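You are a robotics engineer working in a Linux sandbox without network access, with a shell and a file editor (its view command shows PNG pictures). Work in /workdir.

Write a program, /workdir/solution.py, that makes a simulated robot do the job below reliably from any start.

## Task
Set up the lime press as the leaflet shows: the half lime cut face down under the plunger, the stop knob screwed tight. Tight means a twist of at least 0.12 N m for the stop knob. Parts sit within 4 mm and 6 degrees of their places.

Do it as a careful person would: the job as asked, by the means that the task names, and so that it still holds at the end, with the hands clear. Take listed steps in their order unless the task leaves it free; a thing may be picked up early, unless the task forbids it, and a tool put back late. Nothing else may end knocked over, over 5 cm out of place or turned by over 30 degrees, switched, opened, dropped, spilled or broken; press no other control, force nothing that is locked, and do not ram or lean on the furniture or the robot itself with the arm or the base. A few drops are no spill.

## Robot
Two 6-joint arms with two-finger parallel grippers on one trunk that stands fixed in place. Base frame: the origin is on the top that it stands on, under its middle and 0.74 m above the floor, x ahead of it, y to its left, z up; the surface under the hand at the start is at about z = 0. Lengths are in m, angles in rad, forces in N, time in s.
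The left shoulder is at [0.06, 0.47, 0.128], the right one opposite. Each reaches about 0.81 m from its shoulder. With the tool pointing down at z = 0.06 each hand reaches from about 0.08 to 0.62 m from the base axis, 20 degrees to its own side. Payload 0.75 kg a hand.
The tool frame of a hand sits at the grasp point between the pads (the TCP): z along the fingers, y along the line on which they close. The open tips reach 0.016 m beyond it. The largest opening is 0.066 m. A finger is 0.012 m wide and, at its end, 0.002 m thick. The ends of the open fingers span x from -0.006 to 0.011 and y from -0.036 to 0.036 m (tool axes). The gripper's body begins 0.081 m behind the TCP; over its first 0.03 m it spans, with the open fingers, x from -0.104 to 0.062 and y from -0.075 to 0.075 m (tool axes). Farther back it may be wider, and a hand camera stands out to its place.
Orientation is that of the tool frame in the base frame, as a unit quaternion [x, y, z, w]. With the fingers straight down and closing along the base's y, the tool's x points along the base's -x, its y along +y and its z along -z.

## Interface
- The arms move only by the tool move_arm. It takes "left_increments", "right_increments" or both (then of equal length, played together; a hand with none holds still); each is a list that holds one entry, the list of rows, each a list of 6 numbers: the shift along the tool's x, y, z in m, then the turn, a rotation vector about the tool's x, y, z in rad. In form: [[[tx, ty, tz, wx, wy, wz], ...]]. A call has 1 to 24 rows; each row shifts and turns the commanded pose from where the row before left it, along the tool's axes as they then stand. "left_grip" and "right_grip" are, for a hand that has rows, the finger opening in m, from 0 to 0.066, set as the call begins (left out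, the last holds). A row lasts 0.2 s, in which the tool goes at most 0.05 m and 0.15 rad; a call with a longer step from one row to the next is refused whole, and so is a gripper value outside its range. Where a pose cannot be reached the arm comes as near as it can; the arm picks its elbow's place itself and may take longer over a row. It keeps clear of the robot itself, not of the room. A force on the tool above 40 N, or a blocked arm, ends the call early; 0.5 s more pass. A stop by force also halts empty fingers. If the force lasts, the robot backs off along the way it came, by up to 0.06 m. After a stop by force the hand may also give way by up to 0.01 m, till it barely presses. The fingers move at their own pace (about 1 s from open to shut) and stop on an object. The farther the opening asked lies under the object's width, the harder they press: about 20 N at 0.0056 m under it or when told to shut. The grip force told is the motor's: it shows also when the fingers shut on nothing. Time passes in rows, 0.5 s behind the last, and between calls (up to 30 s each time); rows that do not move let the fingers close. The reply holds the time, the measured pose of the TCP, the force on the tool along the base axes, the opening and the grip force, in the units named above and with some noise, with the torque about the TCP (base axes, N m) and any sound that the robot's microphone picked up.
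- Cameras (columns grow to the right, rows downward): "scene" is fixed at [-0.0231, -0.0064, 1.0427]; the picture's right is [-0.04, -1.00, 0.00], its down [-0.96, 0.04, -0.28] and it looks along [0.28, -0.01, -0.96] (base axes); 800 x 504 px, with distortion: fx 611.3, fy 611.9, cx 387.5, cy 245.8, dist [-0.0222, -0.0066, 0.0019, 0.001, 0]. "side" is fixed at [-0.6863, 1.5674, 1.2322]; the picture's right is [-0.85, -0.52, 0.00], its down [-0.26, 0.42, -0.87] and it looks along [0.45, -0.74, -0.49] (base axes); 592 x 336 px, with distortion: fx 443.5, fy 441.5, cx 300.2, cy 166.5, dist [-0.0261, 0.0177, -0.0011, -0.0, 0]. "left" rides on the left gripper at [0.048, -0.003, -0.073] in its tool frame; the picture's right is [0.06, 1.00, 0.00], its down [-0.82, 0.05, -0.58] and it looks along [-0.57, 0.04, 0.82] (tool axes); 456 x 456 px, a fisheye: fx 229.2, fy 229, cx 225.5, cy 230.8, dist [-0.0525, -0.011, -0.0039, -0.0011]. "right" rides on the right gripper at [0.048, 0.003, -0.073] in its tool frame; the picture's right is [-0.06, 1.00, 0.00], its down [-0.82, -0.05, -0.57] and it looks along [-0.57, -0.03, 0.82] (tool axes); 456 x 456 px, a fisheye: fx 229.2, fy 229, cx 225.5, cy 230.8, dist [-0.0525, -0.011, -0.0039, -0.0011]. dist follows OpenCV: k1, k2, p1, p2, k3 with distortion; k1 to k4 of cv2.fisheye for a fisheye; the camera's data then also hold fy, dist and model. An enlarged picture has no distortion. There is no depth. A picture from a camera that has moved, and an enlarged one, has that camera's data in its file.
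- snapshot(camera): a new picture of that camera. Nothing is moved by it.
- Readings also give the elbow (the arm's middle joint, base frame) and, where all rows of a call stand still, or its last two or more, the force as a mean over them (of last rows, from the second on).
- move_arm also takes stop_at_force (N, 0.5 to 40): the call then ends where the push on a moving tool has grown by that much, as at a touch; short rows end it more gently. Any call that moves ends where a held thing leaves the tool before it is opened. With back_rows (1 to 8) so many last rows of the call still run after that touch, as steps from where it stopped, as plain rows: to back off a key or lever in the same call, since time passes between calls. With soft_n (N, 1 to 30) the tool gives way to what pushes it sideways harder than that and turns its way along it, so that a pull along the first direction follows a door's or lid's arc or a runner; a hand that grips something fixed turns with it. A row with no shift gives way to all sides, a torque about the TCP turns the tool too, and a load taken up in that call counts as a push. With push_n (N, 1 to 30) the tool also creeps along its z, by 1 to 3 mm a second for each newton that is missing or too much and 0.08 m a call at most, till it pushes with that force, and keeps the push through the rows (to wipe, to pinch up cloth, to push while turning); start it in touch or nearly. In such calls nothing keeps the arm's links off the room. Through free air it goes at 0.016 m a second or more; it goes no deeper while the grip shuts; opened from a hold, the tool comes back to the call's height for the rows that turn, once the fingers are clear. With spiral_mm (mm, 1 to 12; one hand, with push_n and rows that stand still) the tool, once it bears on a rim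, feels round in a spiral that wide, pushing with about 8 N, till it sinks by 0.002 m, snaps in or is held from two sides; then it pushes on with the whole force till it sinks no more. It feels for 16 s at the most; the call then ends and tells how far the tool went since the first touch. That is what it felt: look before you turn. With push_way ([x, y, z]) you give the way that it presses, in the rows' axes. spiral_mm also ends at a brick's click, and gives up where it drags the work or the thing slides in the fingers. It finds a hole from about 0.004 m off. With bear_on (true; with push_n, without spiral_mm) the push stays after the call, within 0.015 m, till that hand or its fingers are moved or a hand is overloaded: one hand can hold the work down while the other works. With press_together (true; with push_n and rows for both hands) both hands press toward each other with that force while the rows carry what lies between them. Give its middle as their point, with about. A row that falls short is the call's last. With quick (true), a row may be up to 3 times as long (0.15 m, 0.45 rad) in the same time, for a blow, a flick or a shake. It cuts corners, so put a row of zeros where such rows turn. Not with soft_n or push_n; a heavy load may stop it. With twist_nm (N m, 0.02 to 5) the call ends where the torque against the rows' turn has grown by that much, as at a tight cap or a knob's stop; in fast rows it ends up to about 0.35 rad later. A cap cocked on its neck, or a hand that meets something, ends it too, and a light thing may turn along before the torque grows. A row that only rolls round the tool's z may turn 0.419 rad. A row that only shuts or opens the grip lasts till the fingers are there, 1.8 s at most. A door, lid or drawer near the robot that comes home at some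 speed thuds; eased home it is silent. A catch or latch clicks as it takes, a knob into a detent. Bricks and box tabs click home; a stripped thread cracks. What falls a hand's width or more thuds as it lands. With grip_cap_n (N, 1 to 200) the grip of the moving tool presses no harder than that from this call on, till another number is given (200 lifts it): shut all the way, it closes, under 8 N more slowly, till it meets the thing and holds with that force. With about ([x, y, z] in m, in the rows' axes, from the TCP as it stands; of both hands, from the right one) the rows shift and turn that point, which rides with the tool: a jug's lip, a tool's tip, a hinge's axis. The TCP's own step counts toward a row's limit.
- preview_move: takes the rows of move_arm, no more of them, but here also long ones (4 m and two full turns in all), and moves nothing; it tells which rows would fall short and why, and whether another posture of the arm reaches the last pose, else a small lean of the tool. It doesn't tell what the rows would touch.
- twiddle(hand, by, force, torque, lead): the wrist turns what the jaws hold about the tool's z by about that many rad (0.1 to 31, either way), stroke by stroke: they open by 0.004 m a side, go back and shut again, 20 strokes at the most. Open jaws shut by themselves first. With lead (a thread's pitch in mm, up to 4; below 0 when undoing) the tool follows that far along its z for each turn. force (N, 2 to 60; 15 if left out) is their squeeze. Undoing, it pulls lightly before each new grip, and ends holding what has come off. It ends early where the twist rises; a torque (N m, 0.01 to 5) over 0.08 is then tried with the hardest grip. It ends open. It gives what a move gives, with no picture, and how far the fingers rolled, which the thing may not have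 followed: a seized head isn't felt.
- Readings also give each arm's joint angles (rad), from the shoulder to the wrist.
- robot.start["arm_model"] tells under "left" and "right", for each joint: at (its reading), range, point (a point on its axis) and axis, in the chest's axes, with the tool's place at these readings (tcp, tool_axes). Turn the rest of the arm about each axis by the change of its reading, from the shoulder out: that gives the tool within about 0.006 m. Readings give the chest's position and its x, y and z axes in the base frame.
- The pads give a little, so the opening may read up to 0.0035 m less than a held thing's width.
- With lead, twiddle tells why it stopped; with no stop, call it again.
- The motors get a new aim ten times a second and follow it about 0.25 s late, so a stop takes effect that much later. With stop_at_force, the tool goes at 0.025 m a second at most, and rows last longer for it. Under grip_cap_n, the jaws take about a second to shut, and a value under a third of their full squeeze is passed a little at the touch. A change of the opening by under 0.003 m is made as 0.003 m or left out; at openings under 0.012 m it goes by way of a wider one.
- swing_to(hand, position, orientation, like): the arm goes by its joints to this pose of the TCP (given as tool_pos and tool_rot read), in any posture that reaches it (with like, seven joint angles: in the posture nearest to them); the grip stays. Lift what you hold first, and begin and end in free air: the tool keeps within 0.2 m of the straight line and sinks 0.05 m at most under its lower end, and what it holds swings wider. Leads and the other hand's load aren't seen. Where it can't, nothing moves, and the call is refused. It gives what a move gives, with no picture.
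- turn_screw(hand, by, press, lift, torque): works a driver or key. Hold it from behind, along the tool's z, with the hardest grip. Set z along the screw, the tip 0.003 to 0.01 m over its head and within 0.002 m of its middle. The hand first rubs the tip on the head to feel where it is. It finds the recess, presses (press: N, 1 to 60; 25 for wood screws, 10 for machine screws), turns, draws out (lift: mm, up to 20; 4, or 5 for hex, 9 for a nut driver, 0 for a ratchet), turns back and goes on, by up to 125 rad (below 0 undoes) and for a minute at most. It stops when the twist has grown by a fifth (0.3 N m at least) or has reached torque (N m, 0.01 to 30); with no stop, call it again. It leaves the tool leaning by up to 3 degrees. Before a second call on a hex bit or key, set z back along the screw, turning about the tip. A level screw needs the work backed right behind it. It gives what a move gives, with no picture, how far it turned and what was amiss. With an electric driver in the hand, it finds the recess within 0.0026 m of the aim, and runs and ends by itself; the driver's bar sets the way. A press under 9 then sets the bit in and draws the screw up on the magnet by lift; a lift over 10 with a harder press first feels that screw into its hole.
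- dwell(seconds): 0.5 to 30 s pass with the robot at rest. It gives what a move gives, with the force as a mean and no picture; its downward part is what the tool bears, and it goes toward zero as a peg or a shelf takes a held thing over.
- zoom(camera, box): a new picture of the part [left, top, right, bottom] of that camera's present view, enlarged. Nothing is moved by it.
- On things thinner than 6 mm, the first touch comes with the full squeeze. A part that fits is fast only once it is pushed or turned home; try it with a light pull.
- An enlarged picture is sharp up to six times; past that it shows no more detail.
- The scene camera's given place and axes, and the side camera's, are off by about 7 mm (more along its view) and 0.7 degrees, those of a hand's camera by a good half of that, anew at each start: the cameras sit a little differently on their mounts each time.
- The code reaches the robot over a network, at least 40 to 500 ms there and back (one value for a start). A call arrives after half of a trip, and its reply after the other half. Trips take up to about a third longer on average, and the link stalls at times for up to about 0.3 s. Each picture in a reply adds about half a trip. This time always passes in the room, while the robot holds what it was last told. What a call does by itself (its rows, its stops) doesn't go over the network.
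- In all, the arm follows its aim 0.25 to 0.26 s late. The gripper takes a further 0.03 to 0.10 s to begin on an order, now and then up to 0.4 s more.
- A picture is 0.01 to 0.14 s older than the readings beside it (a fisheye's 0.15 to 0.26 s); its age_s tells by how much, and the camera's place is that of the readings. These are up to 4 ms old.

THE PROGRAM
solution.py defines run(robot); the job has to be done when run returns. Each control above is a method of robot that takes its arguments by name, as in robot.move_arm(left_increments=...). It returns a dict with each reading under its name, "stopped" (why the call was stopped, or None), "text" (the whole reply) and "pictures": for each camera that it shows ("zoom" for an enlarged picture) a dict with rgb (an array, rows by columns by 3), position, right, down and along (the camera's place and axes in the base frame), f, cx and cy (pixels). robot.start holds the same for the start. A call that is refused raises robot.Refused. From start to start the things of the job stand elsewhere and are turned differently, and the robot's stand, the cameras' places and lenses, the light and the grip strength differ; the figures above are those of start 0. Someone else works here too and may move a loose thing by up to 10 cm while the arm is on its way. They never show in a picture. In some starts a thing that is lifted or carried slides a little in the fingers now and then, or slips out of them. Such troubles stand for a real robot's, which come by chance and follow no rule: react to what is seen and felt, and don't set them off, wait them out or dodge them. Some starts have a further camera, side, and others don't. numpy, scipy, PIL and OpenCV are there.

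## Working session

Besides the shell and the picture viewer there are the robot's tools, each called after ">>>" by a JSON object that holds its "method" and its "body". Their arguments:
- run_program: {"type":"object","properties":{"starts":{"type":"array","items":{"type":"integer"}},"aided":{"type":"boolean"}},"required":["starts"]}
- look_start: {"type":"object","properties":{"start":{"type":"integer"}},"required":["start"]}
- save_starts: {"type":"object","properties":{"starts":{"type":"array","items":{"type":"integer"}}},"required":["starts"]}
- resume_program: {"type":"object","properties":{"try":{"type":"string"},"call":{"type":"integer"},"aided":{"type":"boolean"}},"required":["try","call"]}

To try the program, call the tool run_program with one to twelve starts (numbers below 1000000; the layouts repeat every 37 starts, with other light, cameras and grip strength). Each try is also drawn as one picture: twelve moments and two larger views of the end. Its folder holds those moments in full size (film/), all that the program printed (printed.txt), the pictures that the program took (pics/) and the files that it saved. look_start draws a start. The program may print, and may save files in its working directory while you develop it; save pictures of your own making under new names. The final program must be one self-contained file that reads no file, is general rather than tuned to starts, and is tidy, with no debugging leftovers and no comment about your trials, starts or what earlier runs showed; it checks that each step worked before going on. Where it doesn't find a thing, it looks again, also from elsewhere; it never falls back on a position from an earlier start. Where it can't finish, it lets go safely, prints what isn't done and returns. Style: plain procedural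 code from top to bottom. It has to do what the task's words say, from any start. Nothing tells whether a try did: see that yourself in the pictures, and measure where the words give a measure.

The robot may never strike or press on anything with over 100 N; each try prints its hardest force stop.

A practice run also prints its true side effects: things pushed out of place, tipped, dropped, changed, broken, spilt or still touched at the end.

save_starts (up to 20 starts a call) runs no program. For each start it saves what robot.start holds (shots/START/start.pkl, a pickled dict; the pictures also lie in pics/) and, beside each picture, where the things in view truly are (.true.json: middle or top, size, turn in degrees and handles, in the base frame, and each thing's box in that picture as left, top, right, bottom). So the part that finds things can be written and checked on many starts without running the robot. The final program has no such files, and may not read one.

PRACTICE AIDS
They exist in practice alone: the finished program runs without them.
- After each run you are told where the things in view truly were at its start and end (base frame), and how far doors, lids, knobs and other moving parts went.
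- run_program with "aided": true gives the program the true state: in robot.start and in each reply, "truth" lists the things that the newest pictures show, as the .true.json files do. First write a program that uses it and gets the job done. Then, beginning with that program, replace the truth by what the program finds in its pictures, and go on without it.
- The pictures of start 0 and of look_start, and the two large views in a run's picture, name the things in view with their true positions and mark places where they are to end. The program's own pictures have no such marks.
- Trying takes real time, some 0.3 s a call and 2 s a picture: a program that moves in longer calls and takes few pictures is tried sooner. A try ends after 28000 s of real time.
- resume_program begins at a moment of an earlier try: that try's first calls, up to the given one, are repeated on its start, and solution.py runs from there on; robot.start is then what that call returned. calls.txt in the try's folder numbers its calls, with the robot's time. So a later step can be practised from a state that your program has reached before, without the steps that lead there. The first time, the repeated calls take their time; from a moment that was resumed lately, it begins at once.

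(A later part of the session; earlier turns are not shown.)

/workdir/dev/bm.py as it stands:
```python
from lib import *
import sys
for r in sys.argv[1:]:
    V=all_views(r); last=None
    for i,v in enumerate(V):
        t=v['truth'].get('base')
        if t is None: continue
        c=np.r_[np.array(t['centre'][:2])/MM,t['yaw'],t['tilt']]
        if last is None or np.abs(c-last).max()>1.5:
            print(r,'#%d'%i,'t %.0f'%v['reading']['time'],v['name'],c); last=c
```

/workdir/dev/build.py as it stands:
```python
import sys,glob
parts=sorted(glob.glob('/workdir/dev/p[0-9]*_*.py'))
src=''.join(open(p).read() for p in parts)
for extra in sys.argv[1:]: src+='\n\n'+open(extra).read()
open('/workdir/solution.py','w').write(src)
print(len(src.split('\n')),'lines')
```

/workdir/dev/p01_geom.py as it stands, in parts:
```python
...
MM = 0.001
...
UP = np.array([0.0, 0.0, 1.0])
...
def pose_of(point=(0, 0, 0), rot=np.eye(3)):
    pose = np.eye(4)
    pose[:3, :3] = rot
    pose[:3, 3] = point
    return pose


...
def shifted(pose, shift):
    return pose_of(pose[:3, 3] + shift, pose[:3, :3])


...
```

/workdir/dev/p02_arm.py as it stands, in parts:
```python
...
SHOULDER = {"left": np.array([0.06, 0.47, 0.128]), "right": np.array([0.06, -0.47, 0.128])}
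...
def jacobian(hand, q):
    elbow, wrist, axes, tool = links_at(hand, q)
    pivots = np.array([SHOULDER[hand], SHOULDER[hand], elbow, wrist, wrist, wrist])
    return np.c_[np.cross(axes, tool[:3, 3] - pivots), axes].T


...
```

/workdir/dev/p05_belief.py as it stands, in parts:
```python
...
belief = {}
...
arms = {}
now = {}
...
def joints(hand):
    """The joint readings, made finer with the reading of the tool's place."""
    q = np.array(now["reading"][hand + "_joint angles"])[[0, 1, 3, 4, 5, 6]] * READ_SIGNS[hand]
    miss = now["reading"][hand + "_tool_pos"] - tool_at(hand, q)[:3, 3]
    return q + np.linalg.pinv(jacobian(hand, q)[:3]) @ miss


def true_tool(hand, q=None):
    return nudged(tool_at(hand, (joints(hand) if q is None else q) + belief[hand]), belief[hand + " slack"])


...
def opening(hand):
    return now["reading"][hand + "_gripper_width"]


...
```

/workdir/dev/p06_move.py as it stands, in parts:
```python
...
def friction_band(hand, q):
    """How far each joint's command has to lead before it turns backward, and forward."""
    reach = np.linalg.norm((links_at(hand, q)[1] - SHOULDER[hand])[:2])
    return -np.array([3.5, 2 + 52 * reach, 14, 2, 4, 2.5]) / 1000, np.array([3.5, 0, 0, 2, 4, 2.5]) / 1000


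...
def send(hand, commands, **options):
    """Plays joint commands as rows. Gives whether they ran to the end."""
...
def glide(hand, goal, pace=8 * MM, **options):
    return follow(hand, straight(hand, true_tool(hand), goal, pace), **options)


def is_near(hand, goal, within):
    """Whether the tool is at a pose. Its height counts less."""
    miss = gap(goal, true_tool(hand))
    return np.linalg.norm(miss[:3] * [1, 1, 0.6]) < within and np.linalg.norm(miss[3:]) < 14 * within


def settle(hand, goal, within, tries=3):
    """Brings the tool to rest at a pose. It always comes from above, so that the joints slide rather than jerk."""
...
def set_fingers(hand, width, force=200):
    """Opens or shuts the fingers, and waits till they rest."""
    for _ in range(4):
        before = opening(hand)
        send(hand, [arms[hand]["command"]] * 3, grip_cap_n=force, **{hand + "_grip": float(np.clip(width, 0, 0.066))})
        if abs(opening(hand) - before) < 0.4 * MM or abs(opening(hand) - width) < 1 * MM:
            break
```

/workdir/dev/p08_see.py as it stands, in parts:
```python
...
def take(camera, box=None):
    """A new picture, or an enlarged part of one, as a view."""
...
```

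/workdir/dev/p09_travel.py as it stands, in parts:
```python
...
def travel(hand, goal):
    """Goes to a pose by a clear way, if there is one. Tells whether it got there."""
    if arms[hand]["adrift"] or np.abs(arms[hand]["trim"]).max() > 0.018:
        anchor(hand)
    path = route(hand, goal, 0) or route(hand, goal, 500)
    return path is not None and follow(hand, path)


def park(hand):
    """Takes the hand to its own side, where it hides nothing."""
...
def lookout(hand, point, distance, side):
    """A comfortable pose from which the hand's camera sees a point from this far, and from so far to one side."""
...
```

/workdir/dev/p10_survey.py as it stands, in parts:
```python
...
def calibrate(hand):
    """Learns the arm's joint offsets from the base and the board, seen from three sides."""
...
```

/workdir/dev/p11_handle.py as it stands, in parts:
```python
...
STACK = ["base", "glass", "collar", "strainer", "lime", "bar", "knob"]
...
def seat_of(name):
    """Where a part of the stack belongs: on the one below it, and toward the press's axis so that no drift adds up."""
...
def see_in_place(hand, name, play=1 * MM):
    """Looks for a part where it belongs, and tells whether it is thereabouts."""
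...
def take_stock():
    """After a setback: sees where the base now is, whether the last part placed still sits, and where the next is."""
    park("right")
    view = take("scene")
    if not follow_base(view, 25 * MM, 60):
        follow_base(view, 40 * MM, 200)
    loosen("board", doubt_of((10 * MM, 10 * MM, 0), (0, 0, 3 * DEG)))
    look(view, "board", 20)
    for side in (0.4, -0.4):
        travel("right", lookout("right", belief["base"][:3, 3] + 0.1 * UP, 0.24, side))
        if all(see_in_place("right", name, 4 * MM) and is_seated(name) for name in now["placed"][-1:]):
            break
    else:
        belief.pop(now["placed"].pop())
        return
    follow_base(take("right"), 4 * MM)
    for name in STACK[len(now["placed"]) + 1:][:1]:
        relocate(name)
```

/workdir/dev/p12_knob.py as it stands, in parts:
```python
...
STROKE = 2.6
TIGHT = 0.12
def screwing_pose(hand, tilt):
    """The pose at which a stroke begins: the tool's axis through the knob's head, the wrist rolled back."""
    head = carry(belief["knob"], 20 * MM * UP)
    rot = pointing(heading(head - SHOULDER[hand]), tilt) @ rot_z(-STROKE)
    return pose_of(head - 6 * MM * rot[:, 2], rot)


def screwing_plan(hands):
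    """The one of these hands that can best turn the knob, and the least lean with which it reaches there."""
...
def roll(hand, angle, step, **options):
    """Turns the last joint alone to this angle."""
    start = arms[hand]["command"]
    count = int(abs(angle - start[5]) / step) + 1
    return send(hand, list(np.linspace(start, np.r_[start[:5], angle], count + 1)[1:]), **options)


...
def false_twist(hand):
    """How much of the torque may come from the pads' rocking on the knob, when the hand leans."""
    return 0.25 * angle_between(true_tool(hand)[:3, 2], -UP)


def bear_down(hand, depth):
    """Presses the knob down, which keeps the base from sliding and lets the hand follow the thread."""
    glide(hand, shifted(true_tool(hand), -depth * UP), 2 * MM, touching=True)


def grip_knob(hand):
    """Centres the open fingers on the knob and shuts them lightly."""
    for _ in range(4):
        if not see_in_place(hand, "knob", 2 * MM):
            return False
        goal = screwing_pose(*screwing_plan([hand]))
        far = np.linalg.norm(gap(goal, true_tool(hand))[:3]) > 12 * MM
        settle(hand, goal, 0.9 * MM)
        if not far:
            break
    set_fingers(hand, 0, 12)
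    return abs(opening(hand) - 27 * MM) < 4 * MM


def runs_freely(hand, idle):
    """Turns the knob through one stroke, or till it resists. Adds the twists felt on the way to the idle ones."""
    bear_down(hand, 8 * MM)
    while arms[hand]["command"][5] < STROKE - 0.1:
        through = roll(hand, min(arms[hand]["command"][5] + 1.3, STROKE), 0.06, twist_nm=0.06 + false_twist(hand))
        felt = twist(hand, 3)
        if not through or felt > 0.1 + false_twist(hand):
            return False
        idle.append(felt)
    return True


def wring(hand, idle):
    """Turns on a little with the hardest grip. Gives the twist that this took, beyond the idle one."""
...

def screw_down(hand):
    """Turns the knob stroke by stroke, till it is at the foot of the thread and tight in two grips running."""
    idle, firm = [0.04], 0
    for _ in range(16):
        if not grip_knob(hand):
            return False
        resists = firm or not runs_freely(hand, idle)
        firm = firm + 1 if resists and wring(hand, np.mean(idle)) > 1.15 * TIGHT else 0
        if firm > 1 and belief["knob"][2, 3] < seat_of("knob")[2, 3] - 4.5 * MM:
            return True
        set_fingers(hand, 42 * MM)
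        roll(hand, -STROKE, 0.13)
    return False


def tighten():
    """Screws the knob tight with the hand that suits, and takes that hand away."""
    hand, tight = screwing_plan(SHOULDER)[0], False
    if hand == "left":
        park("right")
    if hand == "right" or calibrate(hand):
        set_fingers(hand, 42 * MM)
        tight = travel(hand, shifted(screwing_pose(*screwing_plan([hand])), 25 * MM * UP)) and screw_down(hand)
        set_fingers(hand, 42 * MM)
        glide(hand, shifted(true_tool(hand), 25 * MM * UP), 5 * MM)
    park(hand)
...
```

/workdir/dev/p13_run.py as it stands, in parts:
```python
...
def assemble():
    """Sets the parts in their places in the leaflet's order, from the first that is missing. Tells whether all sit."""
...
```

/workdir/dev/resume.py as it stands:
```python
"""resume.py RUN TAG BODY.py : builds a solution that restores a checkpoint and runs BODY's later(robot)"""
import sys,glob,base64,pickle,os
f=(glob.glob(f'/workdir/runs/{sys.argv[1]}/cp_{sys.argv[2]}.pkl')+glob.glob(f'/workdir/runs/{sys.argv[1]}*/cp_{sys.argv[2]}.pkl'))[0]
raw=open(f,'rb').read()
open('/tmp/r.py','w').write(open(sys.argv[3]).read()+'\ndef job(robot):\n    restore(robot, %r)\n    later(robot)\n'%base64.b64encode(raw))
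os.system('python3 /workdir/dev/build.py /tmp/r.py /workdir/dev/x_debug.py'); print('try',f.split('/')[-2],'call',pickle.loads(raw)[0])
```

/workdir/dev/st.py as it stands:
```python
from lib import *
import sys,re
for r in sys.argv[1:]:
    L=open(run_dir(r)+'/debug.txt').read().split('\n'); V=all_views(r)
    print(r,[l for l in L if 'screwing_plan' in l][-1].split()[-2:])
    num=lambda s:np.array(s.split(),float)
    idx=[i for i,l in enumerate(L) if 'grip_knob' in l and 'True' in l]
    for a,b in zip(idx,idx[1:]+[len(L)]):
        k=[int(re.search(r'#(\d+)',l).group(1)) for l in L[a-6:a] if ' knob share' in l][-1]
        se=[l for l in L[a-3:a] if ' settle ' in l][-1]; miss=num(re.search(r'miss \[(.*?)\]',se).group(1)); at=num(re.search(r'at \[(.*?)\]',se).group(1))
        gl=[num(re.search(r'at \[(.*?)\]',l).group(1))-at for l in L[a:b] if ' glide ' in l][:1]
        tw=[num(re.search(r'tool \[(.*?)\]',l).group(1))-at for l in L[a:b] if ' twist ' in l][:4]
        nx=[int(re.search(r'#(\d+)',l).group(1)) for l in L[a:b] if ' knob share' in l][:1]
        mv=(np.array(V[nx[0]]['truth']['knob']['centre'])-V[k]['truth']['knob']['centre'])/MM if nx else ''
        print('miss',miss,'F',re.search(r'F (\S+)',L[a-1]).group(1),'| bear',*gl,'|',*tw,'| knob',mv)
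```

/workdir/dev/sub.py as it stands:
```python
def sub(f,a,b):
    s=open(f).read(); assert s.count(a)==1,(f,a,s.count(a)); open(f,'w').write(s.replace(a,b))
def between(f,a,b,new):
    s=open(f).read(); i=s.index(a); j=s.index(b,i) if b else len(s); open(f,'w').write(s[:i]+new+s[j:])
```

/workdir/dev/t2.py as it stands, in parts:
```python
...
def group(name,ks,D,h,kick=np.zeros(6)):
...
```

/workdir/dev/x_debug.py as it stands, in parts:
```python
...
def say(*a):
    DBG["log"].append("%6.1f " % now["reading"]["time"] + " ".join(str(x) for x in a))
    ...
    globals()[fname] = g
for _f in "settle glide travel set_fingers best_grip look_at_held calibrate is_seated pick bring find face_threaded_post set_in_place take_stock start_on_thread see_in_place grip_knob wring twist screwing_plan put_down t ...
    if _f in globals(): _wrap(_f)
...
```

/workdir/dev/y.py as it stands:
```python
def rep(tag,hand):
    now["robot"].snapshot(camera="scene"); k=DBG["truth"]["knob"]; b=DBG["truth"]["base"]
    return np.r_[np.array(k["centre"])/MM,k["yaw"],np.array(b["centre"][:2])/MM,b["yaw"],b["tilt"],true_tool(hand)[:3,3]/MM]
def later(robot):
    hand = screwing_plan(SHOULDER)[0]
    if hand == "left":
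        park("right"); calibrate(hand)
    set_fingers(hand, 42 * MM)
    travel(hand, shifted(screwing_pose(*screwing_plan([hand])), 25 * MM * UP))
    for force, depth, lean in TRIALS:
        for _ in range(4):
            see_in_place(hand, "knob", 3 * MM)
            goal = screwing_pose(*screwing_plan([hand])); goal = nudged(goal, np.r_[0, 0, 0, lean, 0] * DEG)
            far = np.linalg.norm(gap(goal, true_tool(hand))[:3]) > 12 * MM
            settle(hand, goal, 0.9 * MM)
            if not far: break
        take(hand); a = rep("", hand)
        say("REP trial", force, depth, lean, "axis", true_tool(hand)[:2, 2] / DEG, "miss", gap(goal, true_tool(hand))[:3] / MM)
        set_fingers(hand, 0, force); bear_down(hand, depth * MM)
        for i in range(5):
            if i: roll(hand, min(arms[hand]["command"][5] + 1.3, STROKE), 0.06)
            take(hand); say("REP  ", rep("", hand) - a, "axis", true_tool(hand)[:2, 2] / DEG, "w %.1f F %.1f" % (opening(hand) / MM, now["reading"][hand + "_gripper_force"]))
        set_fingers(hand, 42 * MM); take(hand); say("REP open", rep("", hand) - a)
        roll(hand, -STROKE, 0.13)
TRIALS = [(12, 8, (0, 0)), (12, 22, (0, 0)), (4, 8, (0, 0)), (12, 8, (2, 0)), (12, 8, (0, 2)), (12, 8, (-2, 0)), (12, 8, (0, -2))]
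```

```bash
cd /workdir/dev && grep REP ../runs/041_start78/debug.txt | sed 's/  */ /g; s/\[ /[/g; s/\. / /g' | cut -d' ' -f4-
```

```text
trial 12 8 (0, 0) axis [-0.1 0.1] miss [-0.5 -0.7 -2.3]
[0 0 0 0 0 0 0 0 0.5 -0.9 -0.6] axis [0.8 1.5] w 26.9 F 9.7
[0 0 0 -73 0 0 0 0 0.3 -0.8 -1.1] axis [0.8 1.9] w 26.9 F 9.6
[0 0 0 213 0 0 0 0 0.6 -0.9 -1.3] axis [0.9 1.9] w 26.6 F 9.8
[0 0 0 140 0 0 0 0 0.8 -1.1 -1.9] axis [0.8 1.9] w 26.9 F 9.6
[0 0 -1 71 0 0 0 0 0.9 -1 -1.9] axis [0.8 2 ] w 26.6 F 9.9
open [0 0 -1 71 0 0 0 0 -0 -2.5 -1.7]
trial 12 22 (0, 0) axis [-0.1 0.1] miss [1 1.3 -0.5]
[0 0 0 0 0 0 0 0 -0.8 -0.4 -1.1] axis [1.4 3.2] w 26.9 F 9.7
[0 0 0 -70 0 0 0 0 -0.6 3.6 -3 ] axis [1.6 4 ] w 26.2 F 9.8
[1 -2 0 -141 1 -1 -1 0 3.6 1.3 -5.3] axis [1.7 3.7] w 25.3 F 9.4
[1 -2 0 -213 1 -1 -1 0 4.2 -0.4 -6 ] axis [1.5 3.2] w 25.0 F 10.1
[1 -2 0 77 1 -1 -1 0 3.3 -1 -6.7] axis [1.5 3 ] w 25.0 F 9.8
open [1 -2 0 77 1 -1 -1 0 -0.5 -1.1 -7.2]
trial 4 8 (0, 0) axis [0 0.5] miss [-0.1 0.7 -5.9]
[0 0 0 3 0 0 0 0 -1.5 -0.7 0.1] axis [0.7 1.8] w 27.2 F 4.2
[3 -4 -1 -51 2 -2 -2 0 -2.6 1.3 0.5] axis [1 2.6] w 27.2 F 4.8
[4 -6 -1 -145 3 -3 -3 0 5.2 -3.4 0.6] axis [1.4 2.3] w 27.2 F 4.5
[4 -6 -1 -218 3 -3 -3 0 5.2 -5.5 1.6] axis [1.1 1.8] w 26.9 F 3.7
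[4 -6 -1 -287 3 -3 -3 0 4.5 -5.7 1.5] axis [1 1.7] w 26.9 F 3.9
open [4 -6 -1 -287 3 -3 -3 0 -0.1 -3.1 1.3]
trial 12 8 (2, 0) axis [0.3 2.4] miss [0.9 0.4 -3.4]
[0 0 0 1 0 0 0 0 0.6 -0.9 0.2] axis [1.1 3.9] w 26.6 F 10.2
[1 -2 0 287 1 -1 -1 0 1.6 -1 0.3] axis [1.2 4 ] w 26.6 F 9.8
[2 -3 -1 213 1 -1 -1 0 3.8 -1.9 0.9] axis [1.4 4.2] w 26.6 F 9.7
[2 -3 -1 139 1 -1 -1 0 4.4 -3.2 0.9] axis [1.5 4.1] w 26.6 F 10.0
[2 -3 -1 69 1 -1 -1 0 3.4 -4.2 0.8] axis [1.2 3.7] w 26.6 F 10.0
open [2 -3 -1 69 1 -1 -1 0 0.1 -2.7 0.9]
trial 12 8 (0, 2) axis [-1.9 0.2] miss [-0.6 1.5 -3.4]
[0 0 0 1 0 0 0 0 -1.4 -0.1 -0.5] axis [-1 1.8] w 26.9 F 9.5
[2 -3 0 -71 2 -2 -2 0 0.5 -0.3 -0.3] axis [-0.8 2.1] w 26.6 F 10.1
[4 -7 0 214 4 -4 -4 0 6 -3.9 -0.1] axis [-0.5 1.8] w 26.6 F 9.5
[5 -8 -1 140 4 -4 -4 0 7.7 -7.5 -0.2] axis [-0.6 1.3] w 26.6 F 9.7
[5 -8 -1 69 4 -4 -4 0 5.4 -8.8 -0.3] axis [-1.1 0.9] w 26.6 F 9.6
open [5 -8 -1 69 4 -4 -4 0 0.1 -4 -0.1]
trial 12 8 (-2, 0) axis [0.2 -1.2] miss [1.3 1.1 -5 ]
[0 0 0 2 0 0 0 0 -1.6 -0.9 -0.6] axis [0.8 -0.4] w 26.6 F 10.1
[2 -5 0 -71 2 -3 -3 0 1.2 -0.7 -0.4] axis [1 0.4] w 26.6 F 10.1
[5 -12 0 213 4 -6 -5 0 9.3 -5.9 -0.4] axis [1.3 0 ] w 26.6 F 9.9
[5 -12 0 138 4 -6 -5 0 12 -10.9 -0.6] axis [1.2 -0.8] w 26.6 F 9.5
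[5 -10 0 71 4 -5 -5 1 7.8 -12.2 -0.5] axis [0.8 -1.2] w 26.6 F 9.8
open [5 -12 -1 73 4 -6 -5 0 -0.1 -6.5 -0.5]
trial 12 8 (0, -2) axis [2.7 0.9] miss [-2.9 4.3 -11.8]
[0 0 0 3 0 0 0 0 4.9 -6.3 -0.4] axis [3.4 1.8] w 25.6 F 9.6
[0 0 -1 -72 0 0 0 0 4.7 -9 0 ] axis [3.3 1.6] w 25.6 F 9.6
[0 0 -1 -140 0 0 0 0 3.1 -7.4 0.9] axis [3.1 1.9] w 25.3 F 9.6
[0 1 -1 -208 0 0 0 0 2.2 -7.9 3.7] axis [3.2 2.1] w 21.4 F 8.3
[0 0 -1 -224 0 0 0 0 -7.3 -2 5.4] axis [3 2.9] w 0.0 F 17.4
open [0 0 -1 -224 0 0 0 0 -7.4 -1.4 5.2]
```

```bash
cd /workdir/dev && python3 - <<'E'
s=open('y.py').read()
s=s.replace("def later(robot):",'''STIFFNESS = np.array([80, 80, 80, 10, 10, 10])
def bear_down(hand, force):
    q, command = joints(hand), arms[hand]["command"].copy()
    command[1:3] = (q + friction_band(hand, q)[1] + arms[hand]["trim"])[1:3]
    send(hand, list(np.linspace(arms[hand]["command"], command - force * jacobian(hand, q + belief[hand])[2] / STIFFNESS, 5)[1:]))
def later(robot):''')
s=s.replace("bear_down(hand, depth * MM)","bear_down(hand, depth)")
s=s.replace('''set_fingers(hand, 42 * MM); take(hand); say("REP open", rep("", hand) - a)
''','''bear_down(hand, -2); set_fingers(hand, 42 * MM); take(hand); say("REP open", rep("", hand) - a)
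        glide(hand, shifted(true_tool(hand), 22 * MM * UP), 5 * MM)
''')
s=s.replace('''"w %.1f F %.1f" % (opening(hand) / MM, now["reading"][hand + "_gripper_force"]))''','''"w %.1f" % (opening(hand) / MM), "F", now["reading"][hand + "_force"][2])''')
s=s[:s.index("TRIALS = ")]+"TRIALS = [(12, 3, (0, 0)), (12, 6, (0, 0)), (12, 3, (-2, 0)), (12, 6, (-2, 0)), (12, 6, (0, 2)), (12, 9, (0, 0)), (20, 6, (-2, 0))]\n"
open('y.py','w').write(s)
E
python3 resume.py 040_start78 screw y.py
```

```text
1876 lines
try 040_start78 call 180
```

>>> {"method": "resume_program", "body": {"try": "040_start78", "call": 180, "aided": true}}

```text
start 78: the program ran to its end; ended at 918 s after 228 calls; force stops 0; side effects: none; picture: runs/042_start78/film.png
truly, at the start (base frame, m): lime press base middle [0.206, -0.048, 0.092], turned 21.0 degrees; juice glass middle [0.372, -0.179, 0.035], turned 64.0 degrees; drip collar middle [0.193, -0.325, 0.021], turned -162.0 degrees; pip strainer middle [0.259, -0.522, 0.009], turned 178.0 degrees; half lime middle [0.341, -0.417, 0.023], turned -91.0 degrees; plunger bar middle [0.449, -0.4, 0.036], turned -106.0 degrees; stop knob middle [0.318, -0.329, 0.024], turned -112.0 degrees; press board middle [0.301, -0.339, 0.005], turned -87.0 degrees
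truly, at the end (base frame, m): lime press base middle [0.217, -0.06, 0.092], turned 10.0 degrees; juice glass middle [0.216, -0.061, 0.048], turned 148.0 degrees; drip collar middle [0.215, -0.06, 0.082], turned 149.0 degrees; pip strainer middle [0.216, -0.06, 0.095], turned -148.0 degrees; half lime middle [0.215, -0.06, 0.112], turned -34.0 degrees; plunger bar middle [0.216, -0.06, 0.157], turned -170.0 degrees; stop knob middle [0.281, -0.049, 0.187], turned 86.0 degrees; lime press leaflet middle [0.556, 0.018, 0.133], turned -91.0 degrees; press board middle [0.301, -0.339, 0.005], turned -87.0 degrees
```

```bash
cd /workdir/dev && grep REP ../runs/042_start78/debug.txt | sed 's/  */ /g; s/\[ /[/g; s/\. / /g' | cut -d' ' -f4-
```

```text
trial 12 3 (0, 0) axis [0.3 0.4] miss [0 0 -1.9]
[0 0 0 1 0 0 0 0 -0.5 -0.6 -3.2] axis [0.2 0.3] w 26.9 F 12.4
[1 -2 0 -66 1 -1 -1 0 -1.5 1.5 -11.4] axis [-0.1 -0.2] w 23.7 F 0.9
[3 -5 0 -141 3 -2 -3 0 5.3 -2.7 -14.6] axis [-0.1 -0.8] w 23.4 F 0.8
[3 -5 0 145 3 -2 -3 0 6.1 -4.6 -15.3] axis [-0.2 -1.1] w 23.0 F -0.3
[3 -5 -1 76 3 -2 -3 0 4.8 -6 -15.5] axis [-0.5 -1.6] w 23.0 F 4.6
open [3 -5 -1 76 3 -2 -3 0 2.8 -6.1 -16.2]
trial 12 6 (0, 0) axis [0.1 0 ] miss [0.1 -0.4 -1.2]
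[0 0 0 3 0 0 0 0 -1.9 -2.4 -23.6] axis [-1.4 -2.7] w 20.8 F 3.8
[2 -2 0 -70 1 -1 -1 0 -0.4 -0.3 -24.4] axis [-0.9 -2.4] w 20.8 F 5.4
[4 -6 0 -146 3 -3 -3 0 6 -3.6 -24.8] axis [-1 -2.4] w 20.8 F -1.0
[4 -6 0 140 3 -3 -3 0 7.5 -7.6 -25.1] axis [-1 -2.9] w 20.5 F -0.7
[4 -6 0 74 3 -3 -3 0 4.9 -8.5 -25 ] axis [-1.4 -3.4] w 19.8 F -1.8
open [4 -6 0 74 3 -3 -3 0 -2.9 -4.9 -24.6]
trial 12 3 (-2, 0) axis [0.3 -1.2] miss [0.4 0.3 -6.5]
[0 0 0 1 0 0 0 0 -0.9 -0.4 -0 ] axis [0.2 -1.2] w 26.9 F 13.6
[0 0 -1 -74 0 0 0 0 -0.7 2.8 -1.6] axis [0.3 -0.9] w 26.6 F 11.6
[0 0 -1 -150 0 0 0 0 2.1 2.4 -3.3] axis [0.4 -0.9] w 26.9 F 11.4
[0 0 -1 -222 0 0 0 0 1.8 0.8 -4.6] axis [0.3 -1.2] w 26.6 F 5.1
[0 0 -1 -291 0 0 0 0 1.4 0.4 -4.9] axis [0.1 -1.4] w 26.6 F 0.2
open [0 0 -1 -291 0 0 0 0 0.2 -0.3 -4.2]
trial 12 6 (-2, 0) axis [0.3 -1.5] miss [0.9 1 -6.4]
[0 0 0 -1 0 0 0 0 -0.7 -0.1 -8.1] axis [0 -2.1] w 27.2 F 13.1
[1 -1 0 286 0 -1 0 0 -0.9 2.8 -17.9] axis [-0.3 -2.7] w 23.4 F 3.6
[2 -3 -1 201 1 -2 -1 0 3.6 -0.5 -20.2] axis [-0.5 -3 ] w 22.7 F 1.7
[2 -3 -1 128 1 -2 -1 0 3.8 -1.8 -20.9] axis [-0.6 -3.3] w 22.7 F 3.8
[2 -3 -1 59 1 -2 -1 0 3.1 -2 -21.5] axis [-0.6 -3.5] w 22.7 F 7.3
open [2 -4 -1 58 1 -2 -1 0 -1.7 -2.8 -21.8]
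trial 12 6 (0, 2) axis [-1.7 0.3] miss [-0.9 2.4 -3.4]
[0 0 0 2 0 0 0 0 -3.6 0.7 -16.2] axis [-2.9 -1.4] w 23.0 F 7.6
[1 -2 0 289 0 -1 0 1 -3 3.5 -16.9] axis [-2.5 -0.8] w 23.0 F 7.3
[3 -4 0 212 2 -3 -2 0 2.7 -1.3 -21.6] axis [-2.8 -1.9] w 21.8 F 0.7
[3 -4 -1 139 2 -3 -2 0 2.7 -2.4 -23.1] axis [-2.8 -2.2] w 21.4 F -0.6
[3 -5 -1 68 2 -3 -2 0 2.2 -3 -23.5] axis [-3 -2.4] w 21.4 F 4.3
open [3 -5 -1 68 2 -3 -2 0 1.3 -2.8 -23.5]
trial 12 9 (0, 0) axis [-0.1 0.2] miss [-0.6 0 -0.3]
[0 0 0 -1 0 0 0 0 -3.3 -3 -30.9] axis [-1.9 -3.7] w 18.9 F 4.4
[1 -1 0 -73 1 -1 -1 0 -1.8 -0.5 -31.7] axis [-1.6 -3.1] w 18.2 F -0.3
[1 -2 0 203 2 -1 -2 0 1 -3.6 -31.6] axis [-1.9 -3.5] w 16.6 F 0.3
[1 -2 0 128 2 -1 -2 0 1.2 -3.9 -31.8] axis [-1.9 -3.5] w 16.6 F 0.1
[1 -2 -1 60 2 -1 -2 0 0.8 -4.2 -32.1] axis [-2 -3.7] w 17.0 F 0.1
open [1 -2 -1 60 2 -1 -2 0 -1.1 -3.1 -31.1]
trial 20 6 (-2, 0) axis [0.1 -1.7] miss [-0.2 1 -2.5]
[1 -2 0 1 0 -1 0 0 -0.6 -0.8 -2.9] axis [0 -1.8] w 26.6 F 21.9
[1 -2 0 -68 0 -1 0 0 -1 1.6 -12.5] axis [-0.4 -2.8] w 23.7 F 16.6
[1 -2 0 -144 0 -1 0 0 2.3 2.1 -13.4] axis [-0.3 -2.5] w 23.7 F 16.3
[1 -2 0 141 0 -1 0 0 3.1 -0.9 -14.2] axis [-0.5 -3 ] w 23.4 F 7.5
[1 -2 0 73 0 -1 0 0 1.4 -2.4 -14.9] axis [-0.7 -3.4] w 23.0 F 8.7
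open [1 -2 0 73 0 -1 0 0 1.1 -2.8 -14.6]
```

```bash
cd /workdir/dev && cat > wr2.py <<'E'
import sys,glob,re
for d in sorted(sum([glob.glob(f'/workdir/runs/{r}*') for r in sys.argv[1:]],[])):
    L=open(d+'/debug.txt').read().split('\n')
    g=[i for i,l in enumerate(L) if 'grip_knob' in l]
    if not g: continue
    s=d[-7:]+' '+[l for l in L if 'screwing_plan' in l][-1].split()[-1]+'d '
    for a,b in list(zip(g,g[1:]+[len(L)]))[-3:]:
        s+='| z%s '%re.search(r'bottom (\S+)',L[a]).group(1); n=0
        for l in L[a:b]:
            if 'STOPPED' in l: s+='S '
            if 'set_fingers' in l and ' 0.0 ->' in l: s+='F%s '%l.split()[-1]; n=1
            m=re.search(r' twist \w+ +(\S+) q5 (\S+)',l)
            if m and not n: s+='%.0f '%(100*float(m.group(1)))
            if ' wring ' in l: s+='W%.0f '%(100*float(l.split()[4]))
    print(s)
E
python3 wr2.py 035 036 040
```

```text
start50 0d | z174.4 5 6 3 4 F11.3 | z173.8 4 2 4 5 F10.4 | z173.2 7 S -6 F26.5 W21 
start51 0d | z174.0 7 6 3 3 F10.3 | z173.4 5 2 7 4 F10.1 | z172.7 6 S -15 F31.7 W20 
start52 0d | z173.7 3 2 3 4 4 F9.6 | z173.2 1 1 5 2 4 F9.4 | z172.5 S -12 F32.5 W20 
start54 0d | z174.2 2 2 1 4 F10.2 | z173.5 4 4 6 5 F9.7 | z172.9 3 S -10 F31.6 W22 
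start55 0d | z174.4 3 5 2 5 F10.8 | z173.7 0 4 4 2 F10.9 | z173.2 S 1 F22.5 W18 
start56 0d | z174.0 5 4 4 6 F10.6 | z173.4 4 5 3 2 F10.9 | z172.6 S -14 F22.6 W18 
start57 0d | z173.8 6 5 3 5 F10.8 | z173.0 4 4 5 5 F10.9 | z173.0 S -8 F21.8 W19 
start58 0d | z174.2 4 2 4 3 F9.4 | z173.4 3 -0 2 4 F9.9 | z172.9 5 S -13 F30.9 W31 
start59 12d | z173.8 6 9 4 6 F10.2 | z173.1 6 5 4 6 F10.1 | z172.5 7 S -10 F21.2 W17 
start60 0d | z173.8 6 4 4 5 F11.5 | z173.1 7 5 2 2 F12.4 | z172.0 4 S -10 F20.4 W21 
start61 0d | z173.3 2 3 5 7 F12.0 | z173.0 6 7 2 4 F12.2 | z172.4 14 F24.2 W19 
start62 0d | z174.2 6 5 4 3 F10.3 | z173.4 6 3 6 6 F9.5 | z173.0 5 S -7 F31.8 W20 
start63 0d | z174.0 4 5 5 5 F10.4 | z173.3 6 6 4 4 F10.8 | z172.6 S -7 F20.9 W15 
start64 0d | z174.2 8 3 2 3 F11.0 | z173.8 6 2 6 3 F10.9 | z173.1 S -5 F23.3 W20 
start65 0d | z173.9 4 4 4 7 F9.8 | z173.5 5 5 5 3 F10.0 | z172.8 2 S -15 F31.8 W20 
start66 0d | z173.9 4 2 4 2 F10.5 | z173.3 3 2 2 4 F10.0 | z172.8 S -10 F31.0 W17 
start69 0d | z173.1 6 4 4 5 F10.2 | z172.5 4 5 5 7 F10.2 | z171.7 5 S -11 F31.4 W19 
start70 0d | z173.9 7 3 3 5 F9.4 | z173.3 4 4 4 4 F10.1 | z173.0 5 S -12 F32.4 W22 
start71 0d | z174.8 4 6 6 3 F11.0 | z174.0 8 6 5 4 F10.7 | z173.6 6 S -9 F26.7 W20 
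start72 0d | z174.4 4 3 3 2 F9.9 | z174.1 3 5 5 4 F9.3 | z173.4 4 S -8 F32.1 W21 
start73 0d | z173.7 4 4 4 3 F9.7 | z172.8 2 6 2 2 F9.9 | z172.5 S -9 F33.0 W19 
start74 0d | z173.6 3 5 5 5 F11.2 | z172.7 6 8 8 3 F11.0 | z172.4 14 F19.6 W20 
start77 16d | z175.2 5 9 6 9 F9.8 | z174.6 9 9 2 9 F10.4 | z174.3 -0 S -5 F31.5 W20 
start59 5d | z173.3 6 6 2 4 F10.5 | z172.7 6 S -10 F21.1 W16 F10.1 | z172.6 F20.9 W20 
start68 0d | z173.4 0 6 7 4 F9.2 | z172.5 S -11 F30.8 W42 F9.9 | z172.5 F31.9 W22 
start72 0d | z175.3 F10.1 | z173.0 S -16 F32.8 W20 F9.7 | z173.0 F32.4 W20 
start73 0d | z173.1 4 2 3 4 F10.0 | z172.4 S -7 F32.8 W14 F9.4 | z172.4 F32.4 W24 
start74 0d | z173.0 5 4 -2 6 F10.6 | z172.6 S -14 F19.9 W20 F10.6 | z172.3 F19.1 W20 
start77 17d | z175.3 F9.5 | z173.0 S -17 F31.0 W22 F9.4 | z172.9 F32.6 W20 
start78 0d | z173.8 10 7 1 7 F9.5 | z172.8 5 3 S -8 F31.4 W21 F9.9 | z172.6 F32.0 W18 
start79 0d | z173.3 5 4 4 3 F11.8 | z172.3 7 S -8 F22.5 W19 F11.2 | z172.5 F22.3 W20 
start80 0d | z173.5 6 6 2 6 F10.8 | z172.8 7 12 F29.6 W20 F10.3 | z172.4 F29.8 W22 
start81 0d | z173.4 5 3 1 5 F9.8 | z172.7 9 S -14 F32.2 W44 F9.9 | z172.6 F32.2 W52 
start82 0d | z173.2 6 6 4 13 F20.6 W14 F12.9 | z172.9 S -23 F20.3 W21 F12.6 | z173.0 F20.1 W24 
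start83 0d | z173.3 1 4 5 6 2 F10.3 | z172.7 S -8 F25.5 W42 F10.6 | z172.9 F26.5 W25 
```

```bash
cd /workdir/dev && python3 - <<'E'
from sub import *
between('p12_knob.py','def grip_knob(hand):','def runs_freely','''def on_knob(hand):
    return 18 * MM < opening(hand) < 31 * MM


def grip_knob(hand):
    """Centres the open fingers on the knob, looking from above and again from round it, and shuts them lightly."""
    for play in (5 * MM, 1 * MM):
        if not see_in_place(hand, "knob", play):
            return False
        goal = screwing_pose(*screwing_plan([hand]))
        settle(hand, goal, 0.9 * MM)
    if is_near(hand, goal, 5 * MM):
        set_fingers(hand, 0, 12)
    return on_knob(hand)


def leave_knob(hand):
    """Draws the fingers back off the knob and opens them. If they have lost it, they open only once they are clear."""
    if on_knob(hand):
        set_fingers(hand, 42 * MM)
    glide(hand, true_tool(hand) @ pose_of(-25 * MM * UP), 5 * MM)
    set_fingers(hand, 42 * MM)


''')
between('p12_knob.py','def screw_down(hand):',None,'''def screw_down(hand):
    """Turns the knob stroke by stroke, till it is at the foot of the thread and tight in two grips running."""
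    idle, firm = [0.04], 0
    for _ in range(16):
        gripped = grip_knob(hand)
        resists = gripped and (firm or not runs_freely(hand, idle)) and on_knob(hand)
        firm = firm + 1 if resists and wring(hand, np.mean(idle)) > 1.15 * TIGHT else 0
        leave_knob(hand)
        if not gripped or firm > 1 and belief["knob"][2, 3] < seat_of("knob")[2, 3] - 4.5 * MM:
            return gripped
        roll(hand, -STROKE, 0.13)
    return False


def tighten():
    """Screws the knob tight with the hand that suits, and takes that hand away."""
    hand, tight = screwing_plan(SHOULDER)[0], False
    if hand == "left":
        park("right")
    if hand == "right" or calibrate(hand):
        set_fingers(hand, 42 * MM)
        tight = travel(hand, shifted(screwing_pose(*screwing_plan([hand])), 25 * MM * UP)) and screw_down(hand)
    park(hand)
    return tight
''')
sub('p12_knob.py','''        if not through or felt > 0.1 + false_twist(hand):''','''        if not (through and on_knob(hand)) or felt > 0.1 + false_twist(hand):''')
E
sed -i 's/ grip_knob wring/ grip_knob leave_knob wring/' x_debug.py; python3 build.py x_debug.py; for s in 73 77 82; do echo == $s; ./L 040_start$s | grep -v screwing_plan | grep -v is_seated | cut -c1-110; done
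```

```text
1846 lines
== 73
  55.0 CHECKPOINT glass 28
 118.8 CHECKPOINT collar 52
 201.9 CHECKPOINT strainer 82
 259.3 CHECKPOINT lime 108
 283.8 STOPPED move_arm stopped in row 7 (right hand): the held thing left the tool
 287.8 c123 travel False miss [ -0.  129.1  11.2] [-1.6 -0.9  4.6] at [266.6 -49.2 126.7] F [0.4, 1.5, -0.2] 
 291.8 c125 set_in_place lime False  (7s)
 331.6 CHECKPOINT lime2 143
 374.5 CHECKPOINT bar 169
 431.8 CHECKPOINT knob 195
 494.1 CHECKPOINT screw 231
 994.6 STOPPED move_arm stopped in row 20 (left hand): the torque grew by the amount asked
1071.2 c534 wring left  0.144 q5 -1.03 lag 0.031 tool [320.2 124.5 191.7] 
1108.5 c564 wring left  0.243 q5 -2.56 lag 0.047 tool [318.8 125.1 197. ] 
== 77
  52.7 CHECKPOINT glass 28
  98.9 CHECKPOINT collar 49
 163.8 CHECKPOINT strainer 74
 239.3 CHECKPOINT lime 101
 320.5 CHECKPOINT bar 133
 378.6 CHECKPOINT knob 161
 438.1 CHECKPOINT screw 197
 897.0 STOPPED move_arm stopped in row 19 (right hand): the held thing left the tool
 968.0 c480 wring  -0.112 q5 2.92 lag 0.010 tool [356.2  -7.1 207.2] 
 979.9 c485 see_in_place knob False  
 979.9 c485 grip_knob False bottom 175.3 base [322.2  27.4] -40.0 
 997.5 c492 tighten False  (10s)
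1007.6 c499 see_in_place knob False  
1011.9 c502 see_in_place knob False  
1011.9 CHECKPOINT knob2 502
1050.7 c519 make_out knob False  
1067.5 c524 make_out knob False  
1067.5 c524 study knob False  (7s)
1082.8 CHECKPOINT knob3 529
1082.8 CHECKPOINT screw2 529
1160.3 STOPPED move_arm stopped in row 3 (left hand): the torque grew by the amount asked
1182.7 c578 wring left  0.221 q5 -2.50 lag 0.057 tool [403.9   6.5 197.9] 
1210.9 c601 wring left  0.197 q5 -2.56 lag 0.051 tool [403.5   5.6 199.7] 
== 82
  54.7 CHECKPOINT glass 27
 120.5 CHECKPOINT collar 53
 197.7 CHECKPOINT strainer 80
 269.6 CHECKPOINT lime 109
 345.4 CHECKPOINT bar 141
 402.3 STOPPED move_arm stopped in row 19 (right hand): the held thing left the tool
 407.9 c167 glide False miss [  1.5   0.3 -28.8] [-0.8 -0.1 -0.3] at [205.3  94.4 232.2] F [1.5, 1.7, 1.5] 
 411.6 c168 lower False miss [ 1.2 -0.6 -5.7] at [205.6  95.2 207.9] 
 416.1 c170 set_in_place bar False  (10s)
 445.0 c183 find False  
 454.9 CHECKPOINT bar2 187
 454.9 CHECKPOINT knob 187
 511.1 CHECKPOINT screw 218
 733.7 c348 wring left  -0.003 q5 -0.83 lag 0.007 tool [253.7  49.5 196.7] 
1133.0 c579 wring left  0.137 q5 2.95 lag 0.004 tool [250.3  51.1 198.6] 
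1157.8 STOPPED move_arm stopped in row 3 (left hand): the torque grew by the amount asked
1186.8 c620 wring left  0.213 q5 -2.46 lag 0.060 tool [250.9  51.3 196.5] 
1221.3 c648 wring left  0.235 q5 -2.52 lag 0.059 tool [250.7  52.1 200.6] 
```

```bash
cd /workdir/dev && python3 bm.py 040_start77; python3 st.py 040_start77 | sed 's/  */ /g; s/\[ /[/g'; ./L 040_start77 975 1100 "fit|see_in|study|find|seated|relocate" | cut -c1-150; ./L 040_start82 395 460 "fit|see_in|study|find|seated|relocate|let_go|STOP" | cut -c1-150
```

```text
040_start77 #0 t 9 board [330.  38. -33.   0.]
040_start77 #141 t 512 base [330.  36. -34.   0.]
040_start77 #147 t 684 base [330.  31. -38.   0.]
040_start77 #149 t 741 base [330.  29. -39.   0.]
040_start77 #151 t 796 base [329.  26. -41.   0.]
040_start77 #155 t 980 base [349.  35. -27.   0.]
040_start77 ['left', '17']
miss [0.4 -0.5 0.9] F 10.3 | bear [-0.4 -0.9 1. ] | [-0.5 0.1 1. ] [0.6 -2.1 -1.7] [0. -1.7 -1.6] [0.4 -2.7 -2.2] | knob [0. -3. -1.]
miss [0.1 0.9 0.1] F 8.9 | bear [-0.8 0.1 -0.1] | [-1.6 2. -0.5] [-0.2 -0.4 -3.2] [-0.6 -0.5 -6.1] [0.7 -0.4 -7.2] | knob [-1. -2. 0.]
miss [0.5 0.3 -2. ] F 10.2 | bear [-0.3 -0.6 -0.1] | [-1. 0.7 -0.4] [0. -1.1 0.9] [-1.1 0. -0.5] [-0.4 -0.3 0.4] | knob [0. 0. -1.]
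miss [0.5 0.1 -0.9] F 9.5 | bear [-0.7 -1.1 -0.1] | [-1.8 -0.8 -1.3] [-0.1 -4. -4.3] [0.3 -5.3 -7.2] [-0.1 -6.4 -8.4] | knob [-2. -6. -1.]
miss [-0.2 0.6 -0.2] F 9.6 | bear [-0.4 -0.1 0.3] | [-0.8 -0.3 -1.1] [-0.8 -2. -4.3] [-1.4 -0.8 -6.6] [-0.6 -1.3 -6.9] | knob [-1. -3. -1.]
miss [0.7 0.1 -0.1] F 9.5 | bear [0.1 -0.5 0.3] | [-0.1 0.7 -0.9] [0.2 -2.6 -4. ] [-0.1 -2.7 -6.5] [0. -3.1 -6.7] | knob [-1. -4. -1.]
miss [0.2 0.1 -1.5] F 9.0 | bear [0.4 -0.5 0.4] | [-0.1 -0.4 -0.2] [-0.6 -1.2 0.8] [-0.6 -0.8 1.1] [-0.3 -0.3 1.2] | knob [0. 0. 0.]
miss [0.9 -0.6 -0.9] F 9.4 | bear [0.7 -1.3 0.1] | [0. -0.9 -0.5] [0.4 -1.7 1.5] [-7.3 0.6 0.9] [-15. 8.8 8. ] | knob [28. 21. -1.]
miss [0. -0.4 0.5] F 9.5 | bear [-0.3 0.5 0.2] | [-0.2 0.7 -0.1] [-0.2 0.8 -0.3] [-0.2 0.8 -0.3] [-0.1 0.8 -0.3] | knob [0. 0. 0.]
miss [-0.1 -0.1 -2.5] F 9.4 | bear [-0.6 0. -1.4] | [-0.6 0.1 -1.4] [-0.6 0. -1.4] | knob 
 979.9 #155 c484 fit base share 0.25 n 95 step [1.7 0. -0.1] [-0. -0. -0.6] | vs truth [-25.2 -7.6 -0.6] tilt 0.1/0.0
 979.9 #156 c485 fit knob share 0.30 n 70 step [2.5 5.1 1.9] [-0.1 0.1 0.1] | vs truth [-32.4 -14.5 5.1] tilt 0.1/0.0
 979.9 c485 see_in_place knob False 
 999.7 #157 c495 fit scene base share 0.70 n 185 step [23.3 9.3 0.1] [-0. 0. 13.1] | vs truth [-3.5 1.7 -0.5] tilt 0.0/0.0
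 999.7 #158 c495 fit scene board share 0.88 n 104 step [3.1 -0.6 -0.7] [0. 0. -0.1] | vs truth [-1.9 -0.7 -0.7] tilt 0.0/0.0
1007.6 #159 c498 fit base share 0.69 n 262 step [-2.3 -0.6 -0.1] [0. 0.1 0.2] | vs truth [-5.5 1. -0.7] tilt 0.1/0.0
1007.6 #160 c499 fit knob share 0.00 n 0 step [0. 0. 0.] [0. 0. 0.] | vs truth [-4.8 1.6 3.3] tilt 0.0/0.0
1007.6 c499 see_in_place knob False 
1011.9 #161 c501 fit base share 0.68 n 258 step [-1.1 -0.3 -0.1] [-0. -0. -0.2] | vs truth [-6.2 0.7 -0.6] tilt 0.0/0.0
1011.9 #162 c502 fit knob share 0.00 n 0 step [0. 0. 0.] [0. 0. 0.] | vs truth [-6. 1.2 3.3] tilt 0.0/0.0
1011.9 c502 see_in_place knob False 
1020.2 #163 c506 fit scene base share 0.71 n 211 step [2.2 0.5 0. ] [-0. 0. -0.4] | vs truth [-4. 1.2 -0.5] tilt 0.0/0.0
1020.2 #164 c506 fit scene board share 0.89 n 104 step [0.3 -0.2 -0.6] [0. 0. 0.] | vs truth [-1.9 -0.9 -0.6] tilt 0.0/0.0
1028.0 #165 c509 fit base share 0.71 n 262 step [-2.2 -0.2 -0.1] [0. 0. 0.7] | vs truth [-5.8 0.9 -0.7] tilt 0.0/0.0
1028.0 #166 c509 fit bar share 0.84 n 126 step [-0.7 0.2 -1.1] [0.6 -0.3 0. ] | vs truth [-6.3 0.8 -0.5] tilt 0.6/0.0
1028.0 c509 see_in_place bar True 
1028.0 c509 is_seated bar True miss [-0.7 -0. -0.8] tilt 0.6 
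1028.0 #167 c510 fit base share 0.72 n 258 step [-0.2 -0.1 -0.1] [0. 0. 0.] | vs truth [-5.7 0.8 -0.6] tilt 0.0/0.0
1036.4 #168 c515 fit scene knob share 0.52 n 108 step [0.4 0.1 -0.6] [0.4 -1.8 0.7] | vs truth [-436.8 -137. -174.7] tilt 73.4/0.0
1036.4 c515 find True (4s)
1050.7 #169 c518 fit base share 0.09 n 59 step [-0.2 0.5 0.3] [0. -0. 0.1] | vs truth [-5.9 1.2 -0.2] tilt 0.0/0.0
1050.7 #170 c519 fit knob share 0.10 n 80 step [0.1 0.1 0.3] [-0.5 0.3 0.3] | vs truth [-439.5 -126.9 -169.2] tilt 66.4/0.0
1067.5 #171 c523 fit base share 0.66 n 148 step [1.3 -0.5 0.5] [-0. -0.1 -0.2] | vs truth [-4.6 0.3 -0.1] tilt 0.1/0.0
1067.5 #172 c524 fit knob share 0.10 n 80 step [-0.1 -1.3 1.8] [1.4 0.2 0.2] | vs truth [-461.1 -142.2 -170.8] tilt 24.4/0.0
1067.5 c524 study knob False (7s)
1082.8 #173 c528 fit base share 0.66 n 263 step [-2.4 1.4 -0. ] [0. 0.1 0.3] | vs truth [-7.4 2.2 -0.5] tilt 0.1/0.0
1082.8 #174 c529 fit knob share 0.96 n 131 step [-0. 0.2 -0.2] [0. 0. -0.] | vs truth [-6.4 1.9 -0.6] tilt 0.9/0.0
1082.8 c529 study knob True tilt 1 / 0 (4s)
1082.8 c529 relocate knob (16s)
1082.8 c529 is_seated knob True miss [-0.4 -0.6 -6.8] tilt 0.9 
1099.5 #175 c534 fit left board share 0.70 n 57 step [18. 3.2 -0.1] [1.1 -3.5 -0.6] | vs truth [15.9 2.2 -0.1] tilt 3.6/0.0
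1099.5 #176 c534 fit left base share 0.73 n 218 step [11.4 -4.7 -2.4] [0.1 -1.2 -1.5] | vs truth [3.2 -3.2 -2.9] tilt 1.2/0.0
1099.5 #177 c534 fit left base share 0.76 n 212 step [0. -0.2 -1.3] [0.1 0.1 -0.2] | vs truth [-4.6 0.6 -1.9] tilt 0.1/0.0
 398.9 #108 c164 fit bar share 0.77 n 183 step [-0.2 0.2 -0.2] [0. 0.1 0.1] | vs truth [1. 2. 1.2] tilt 0.2/0.0
 398.9 #109 c164 fit base share 0.82 n 44 step [0. -0.3 -0.1] [-0. 0. -0.] | vs truth [1.4 1.4 -0.6] tilt 0.0/0.0
 398.9 #110 c164 fit strainer share 0.60 n 70 step [-0.3 0.2 -0. ] [0. 0. -0.] | vs truth [1. 1.7 0.1] tilt 0.4/0.0
 398.9 #111 c164 fit lime share 0.77 n 20 step [0.1 0. 0. ] [0.2 0.1 0. ] | vs truth [1.8 1.6 -1. ] tilt 0.9/0.0
 402.3 #112 c166 fit bar share 0.78 n 183 step [-0.1 0.2 -0. ] [0.1 0.2 -0. ] | vs truth [0.5 1.3 1. ] tilt 0.4/0.0
 402.3 #113 c166 fit base share 0.84 n 44 step [-0. -0.1 -0.1] [-0. -0. -0.] | vs truth [1.4 1.5 -0.6] tilt 0.0/0.0
 402.3 #114 c166 fit strainer share 0.62 n 68 step [-0.2 0.1 -0. ] [0. 0. 0.] | vs truth [1.1 1.6 0.1] tilt 0.4/0.0
 402.3 #115 c166 fit lime share 0.78 n 20 step [0.1 0. 0.1] [0.2 0.1 0. ] | vs truth [1.9 1.6 -0.9] tilt 1.1/0.0
 402.3 STOPPED move_arm stopped in row 19 (right hand): the held thing left the tool
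 416.1 c170 let_go 
 426.4 #116 c175 fit scene base share 0.71 n 170 step [0.3 1.4 0.1] [0. -0. 0.3] | vs truth [1.8 3. -0.4] tilt 0.0/0.0
 426.4 #117 c175 fit scene board share 0.99 n 96 step [4.4 1.8 0.1] [-0. -0. -0.4] | vs truth [4.1 1.1 0.1] tilt 0.0/0.0
 435.3 #118 c178 fit base share 0.68 n 302 step [-1.2 -1.5 -0.2] [0. 0. -0.3] | vs truth [0.5 1.5 -0.7] tilt 0.0/0.0
 435.3 #119 c178 fit lime share 0.63 n 37 step [1.3 -0.7 -0.4] [0.1 0.2 0. ] | vs truth [2. 0.9 -0.5] tilt 0.2/0.0
 435.3 c178 see_in_place lime True 
 435.3 c178 is_seated lime True miss [1.3 -0.7 -0.3] tilt 0.2 
 435.3 #120 c179 fit base share 0.68 n 299 step [-0.2 -0.3 -0.1] [0. 0. -0.] | vs truth [0.6 1.2 -0.6] tilt 0.0/0.0
 445.0 c183 find False 
 454.9 #121 c186 fit base share 0.63 n 273 step [-0.9 0.6 -0.1] [0. 0.1 0.1] | vs truth [-0.2 1.8 -0.6] tilt 0.1/0.0
 454.9 #122 c187 fit bar share 0.79 n 251 step [0. -0. 0.] [-0. -0. 0.] | vs truth [0.9 0.2 0.4] tilt 0.3/0.0
 454.9 c187 study bar True tilt 0 / 0 (5s)
 454.9 c187 relocate bar (7s)
 454.9 c187 is_seated bar True miss [0.8 -1.5 0.9] tilt 0.3 
 454.9 c187 is_seated knob False miss [80.1 -262.7 -168.3] tilt 0.0 
```

```bash
cd /workdir/dev && python3 - <<'E'
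from sub import *
between('p12_knob.py','def screw_down(hand):','def tighten','''def screw_down(hand):
    """Turns the knob stroke by stroke, till it is at the foot of the thread and tight in two grips running."""
    idle, free, firm = [0.04], True, 0
    for _ in range(16):
        gripped = grip_knob(hand)
        free = gripped and free and runs_freely(hand, idle)
        if not free and on_knob(hand):
            free = wring(hand, np.mean(idle)) < 1.15 * TIGHT
            firm = 0 if free else firm + 1
        leave_knob(hand)
        if not gripped or firm > 1 and belief["knob"][2, 3] < seat_of("knob")[2, 3] - 4.5 * MM:
            return gripped
        roll(hand, -STROKE, 0.13)
    return False


''')
sub('p11_handle.py','''    for side in (0.4, -0.4):
        travel("right", lookout("right", belief["base"][:3, 3] + 0.1 * UP, 0.24, side))
''','''    top = belief[STACK[len(now["placed"])]][:3, 3]
    for side in (0.4, -0.4):
        travel("right", lookout("right", np.r_[top[:2], max(top[2], 0.1)], 0.24, side))
''')
E
cat > y.py <<'E'
def later(robot):
    for _ in range(4):
        if assemble() and tighten():
            return
        take_stock()
E
python3 resume.py 040_start77 screw y.py
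```

```text
1860 lines
try 040_start77 call 197
```

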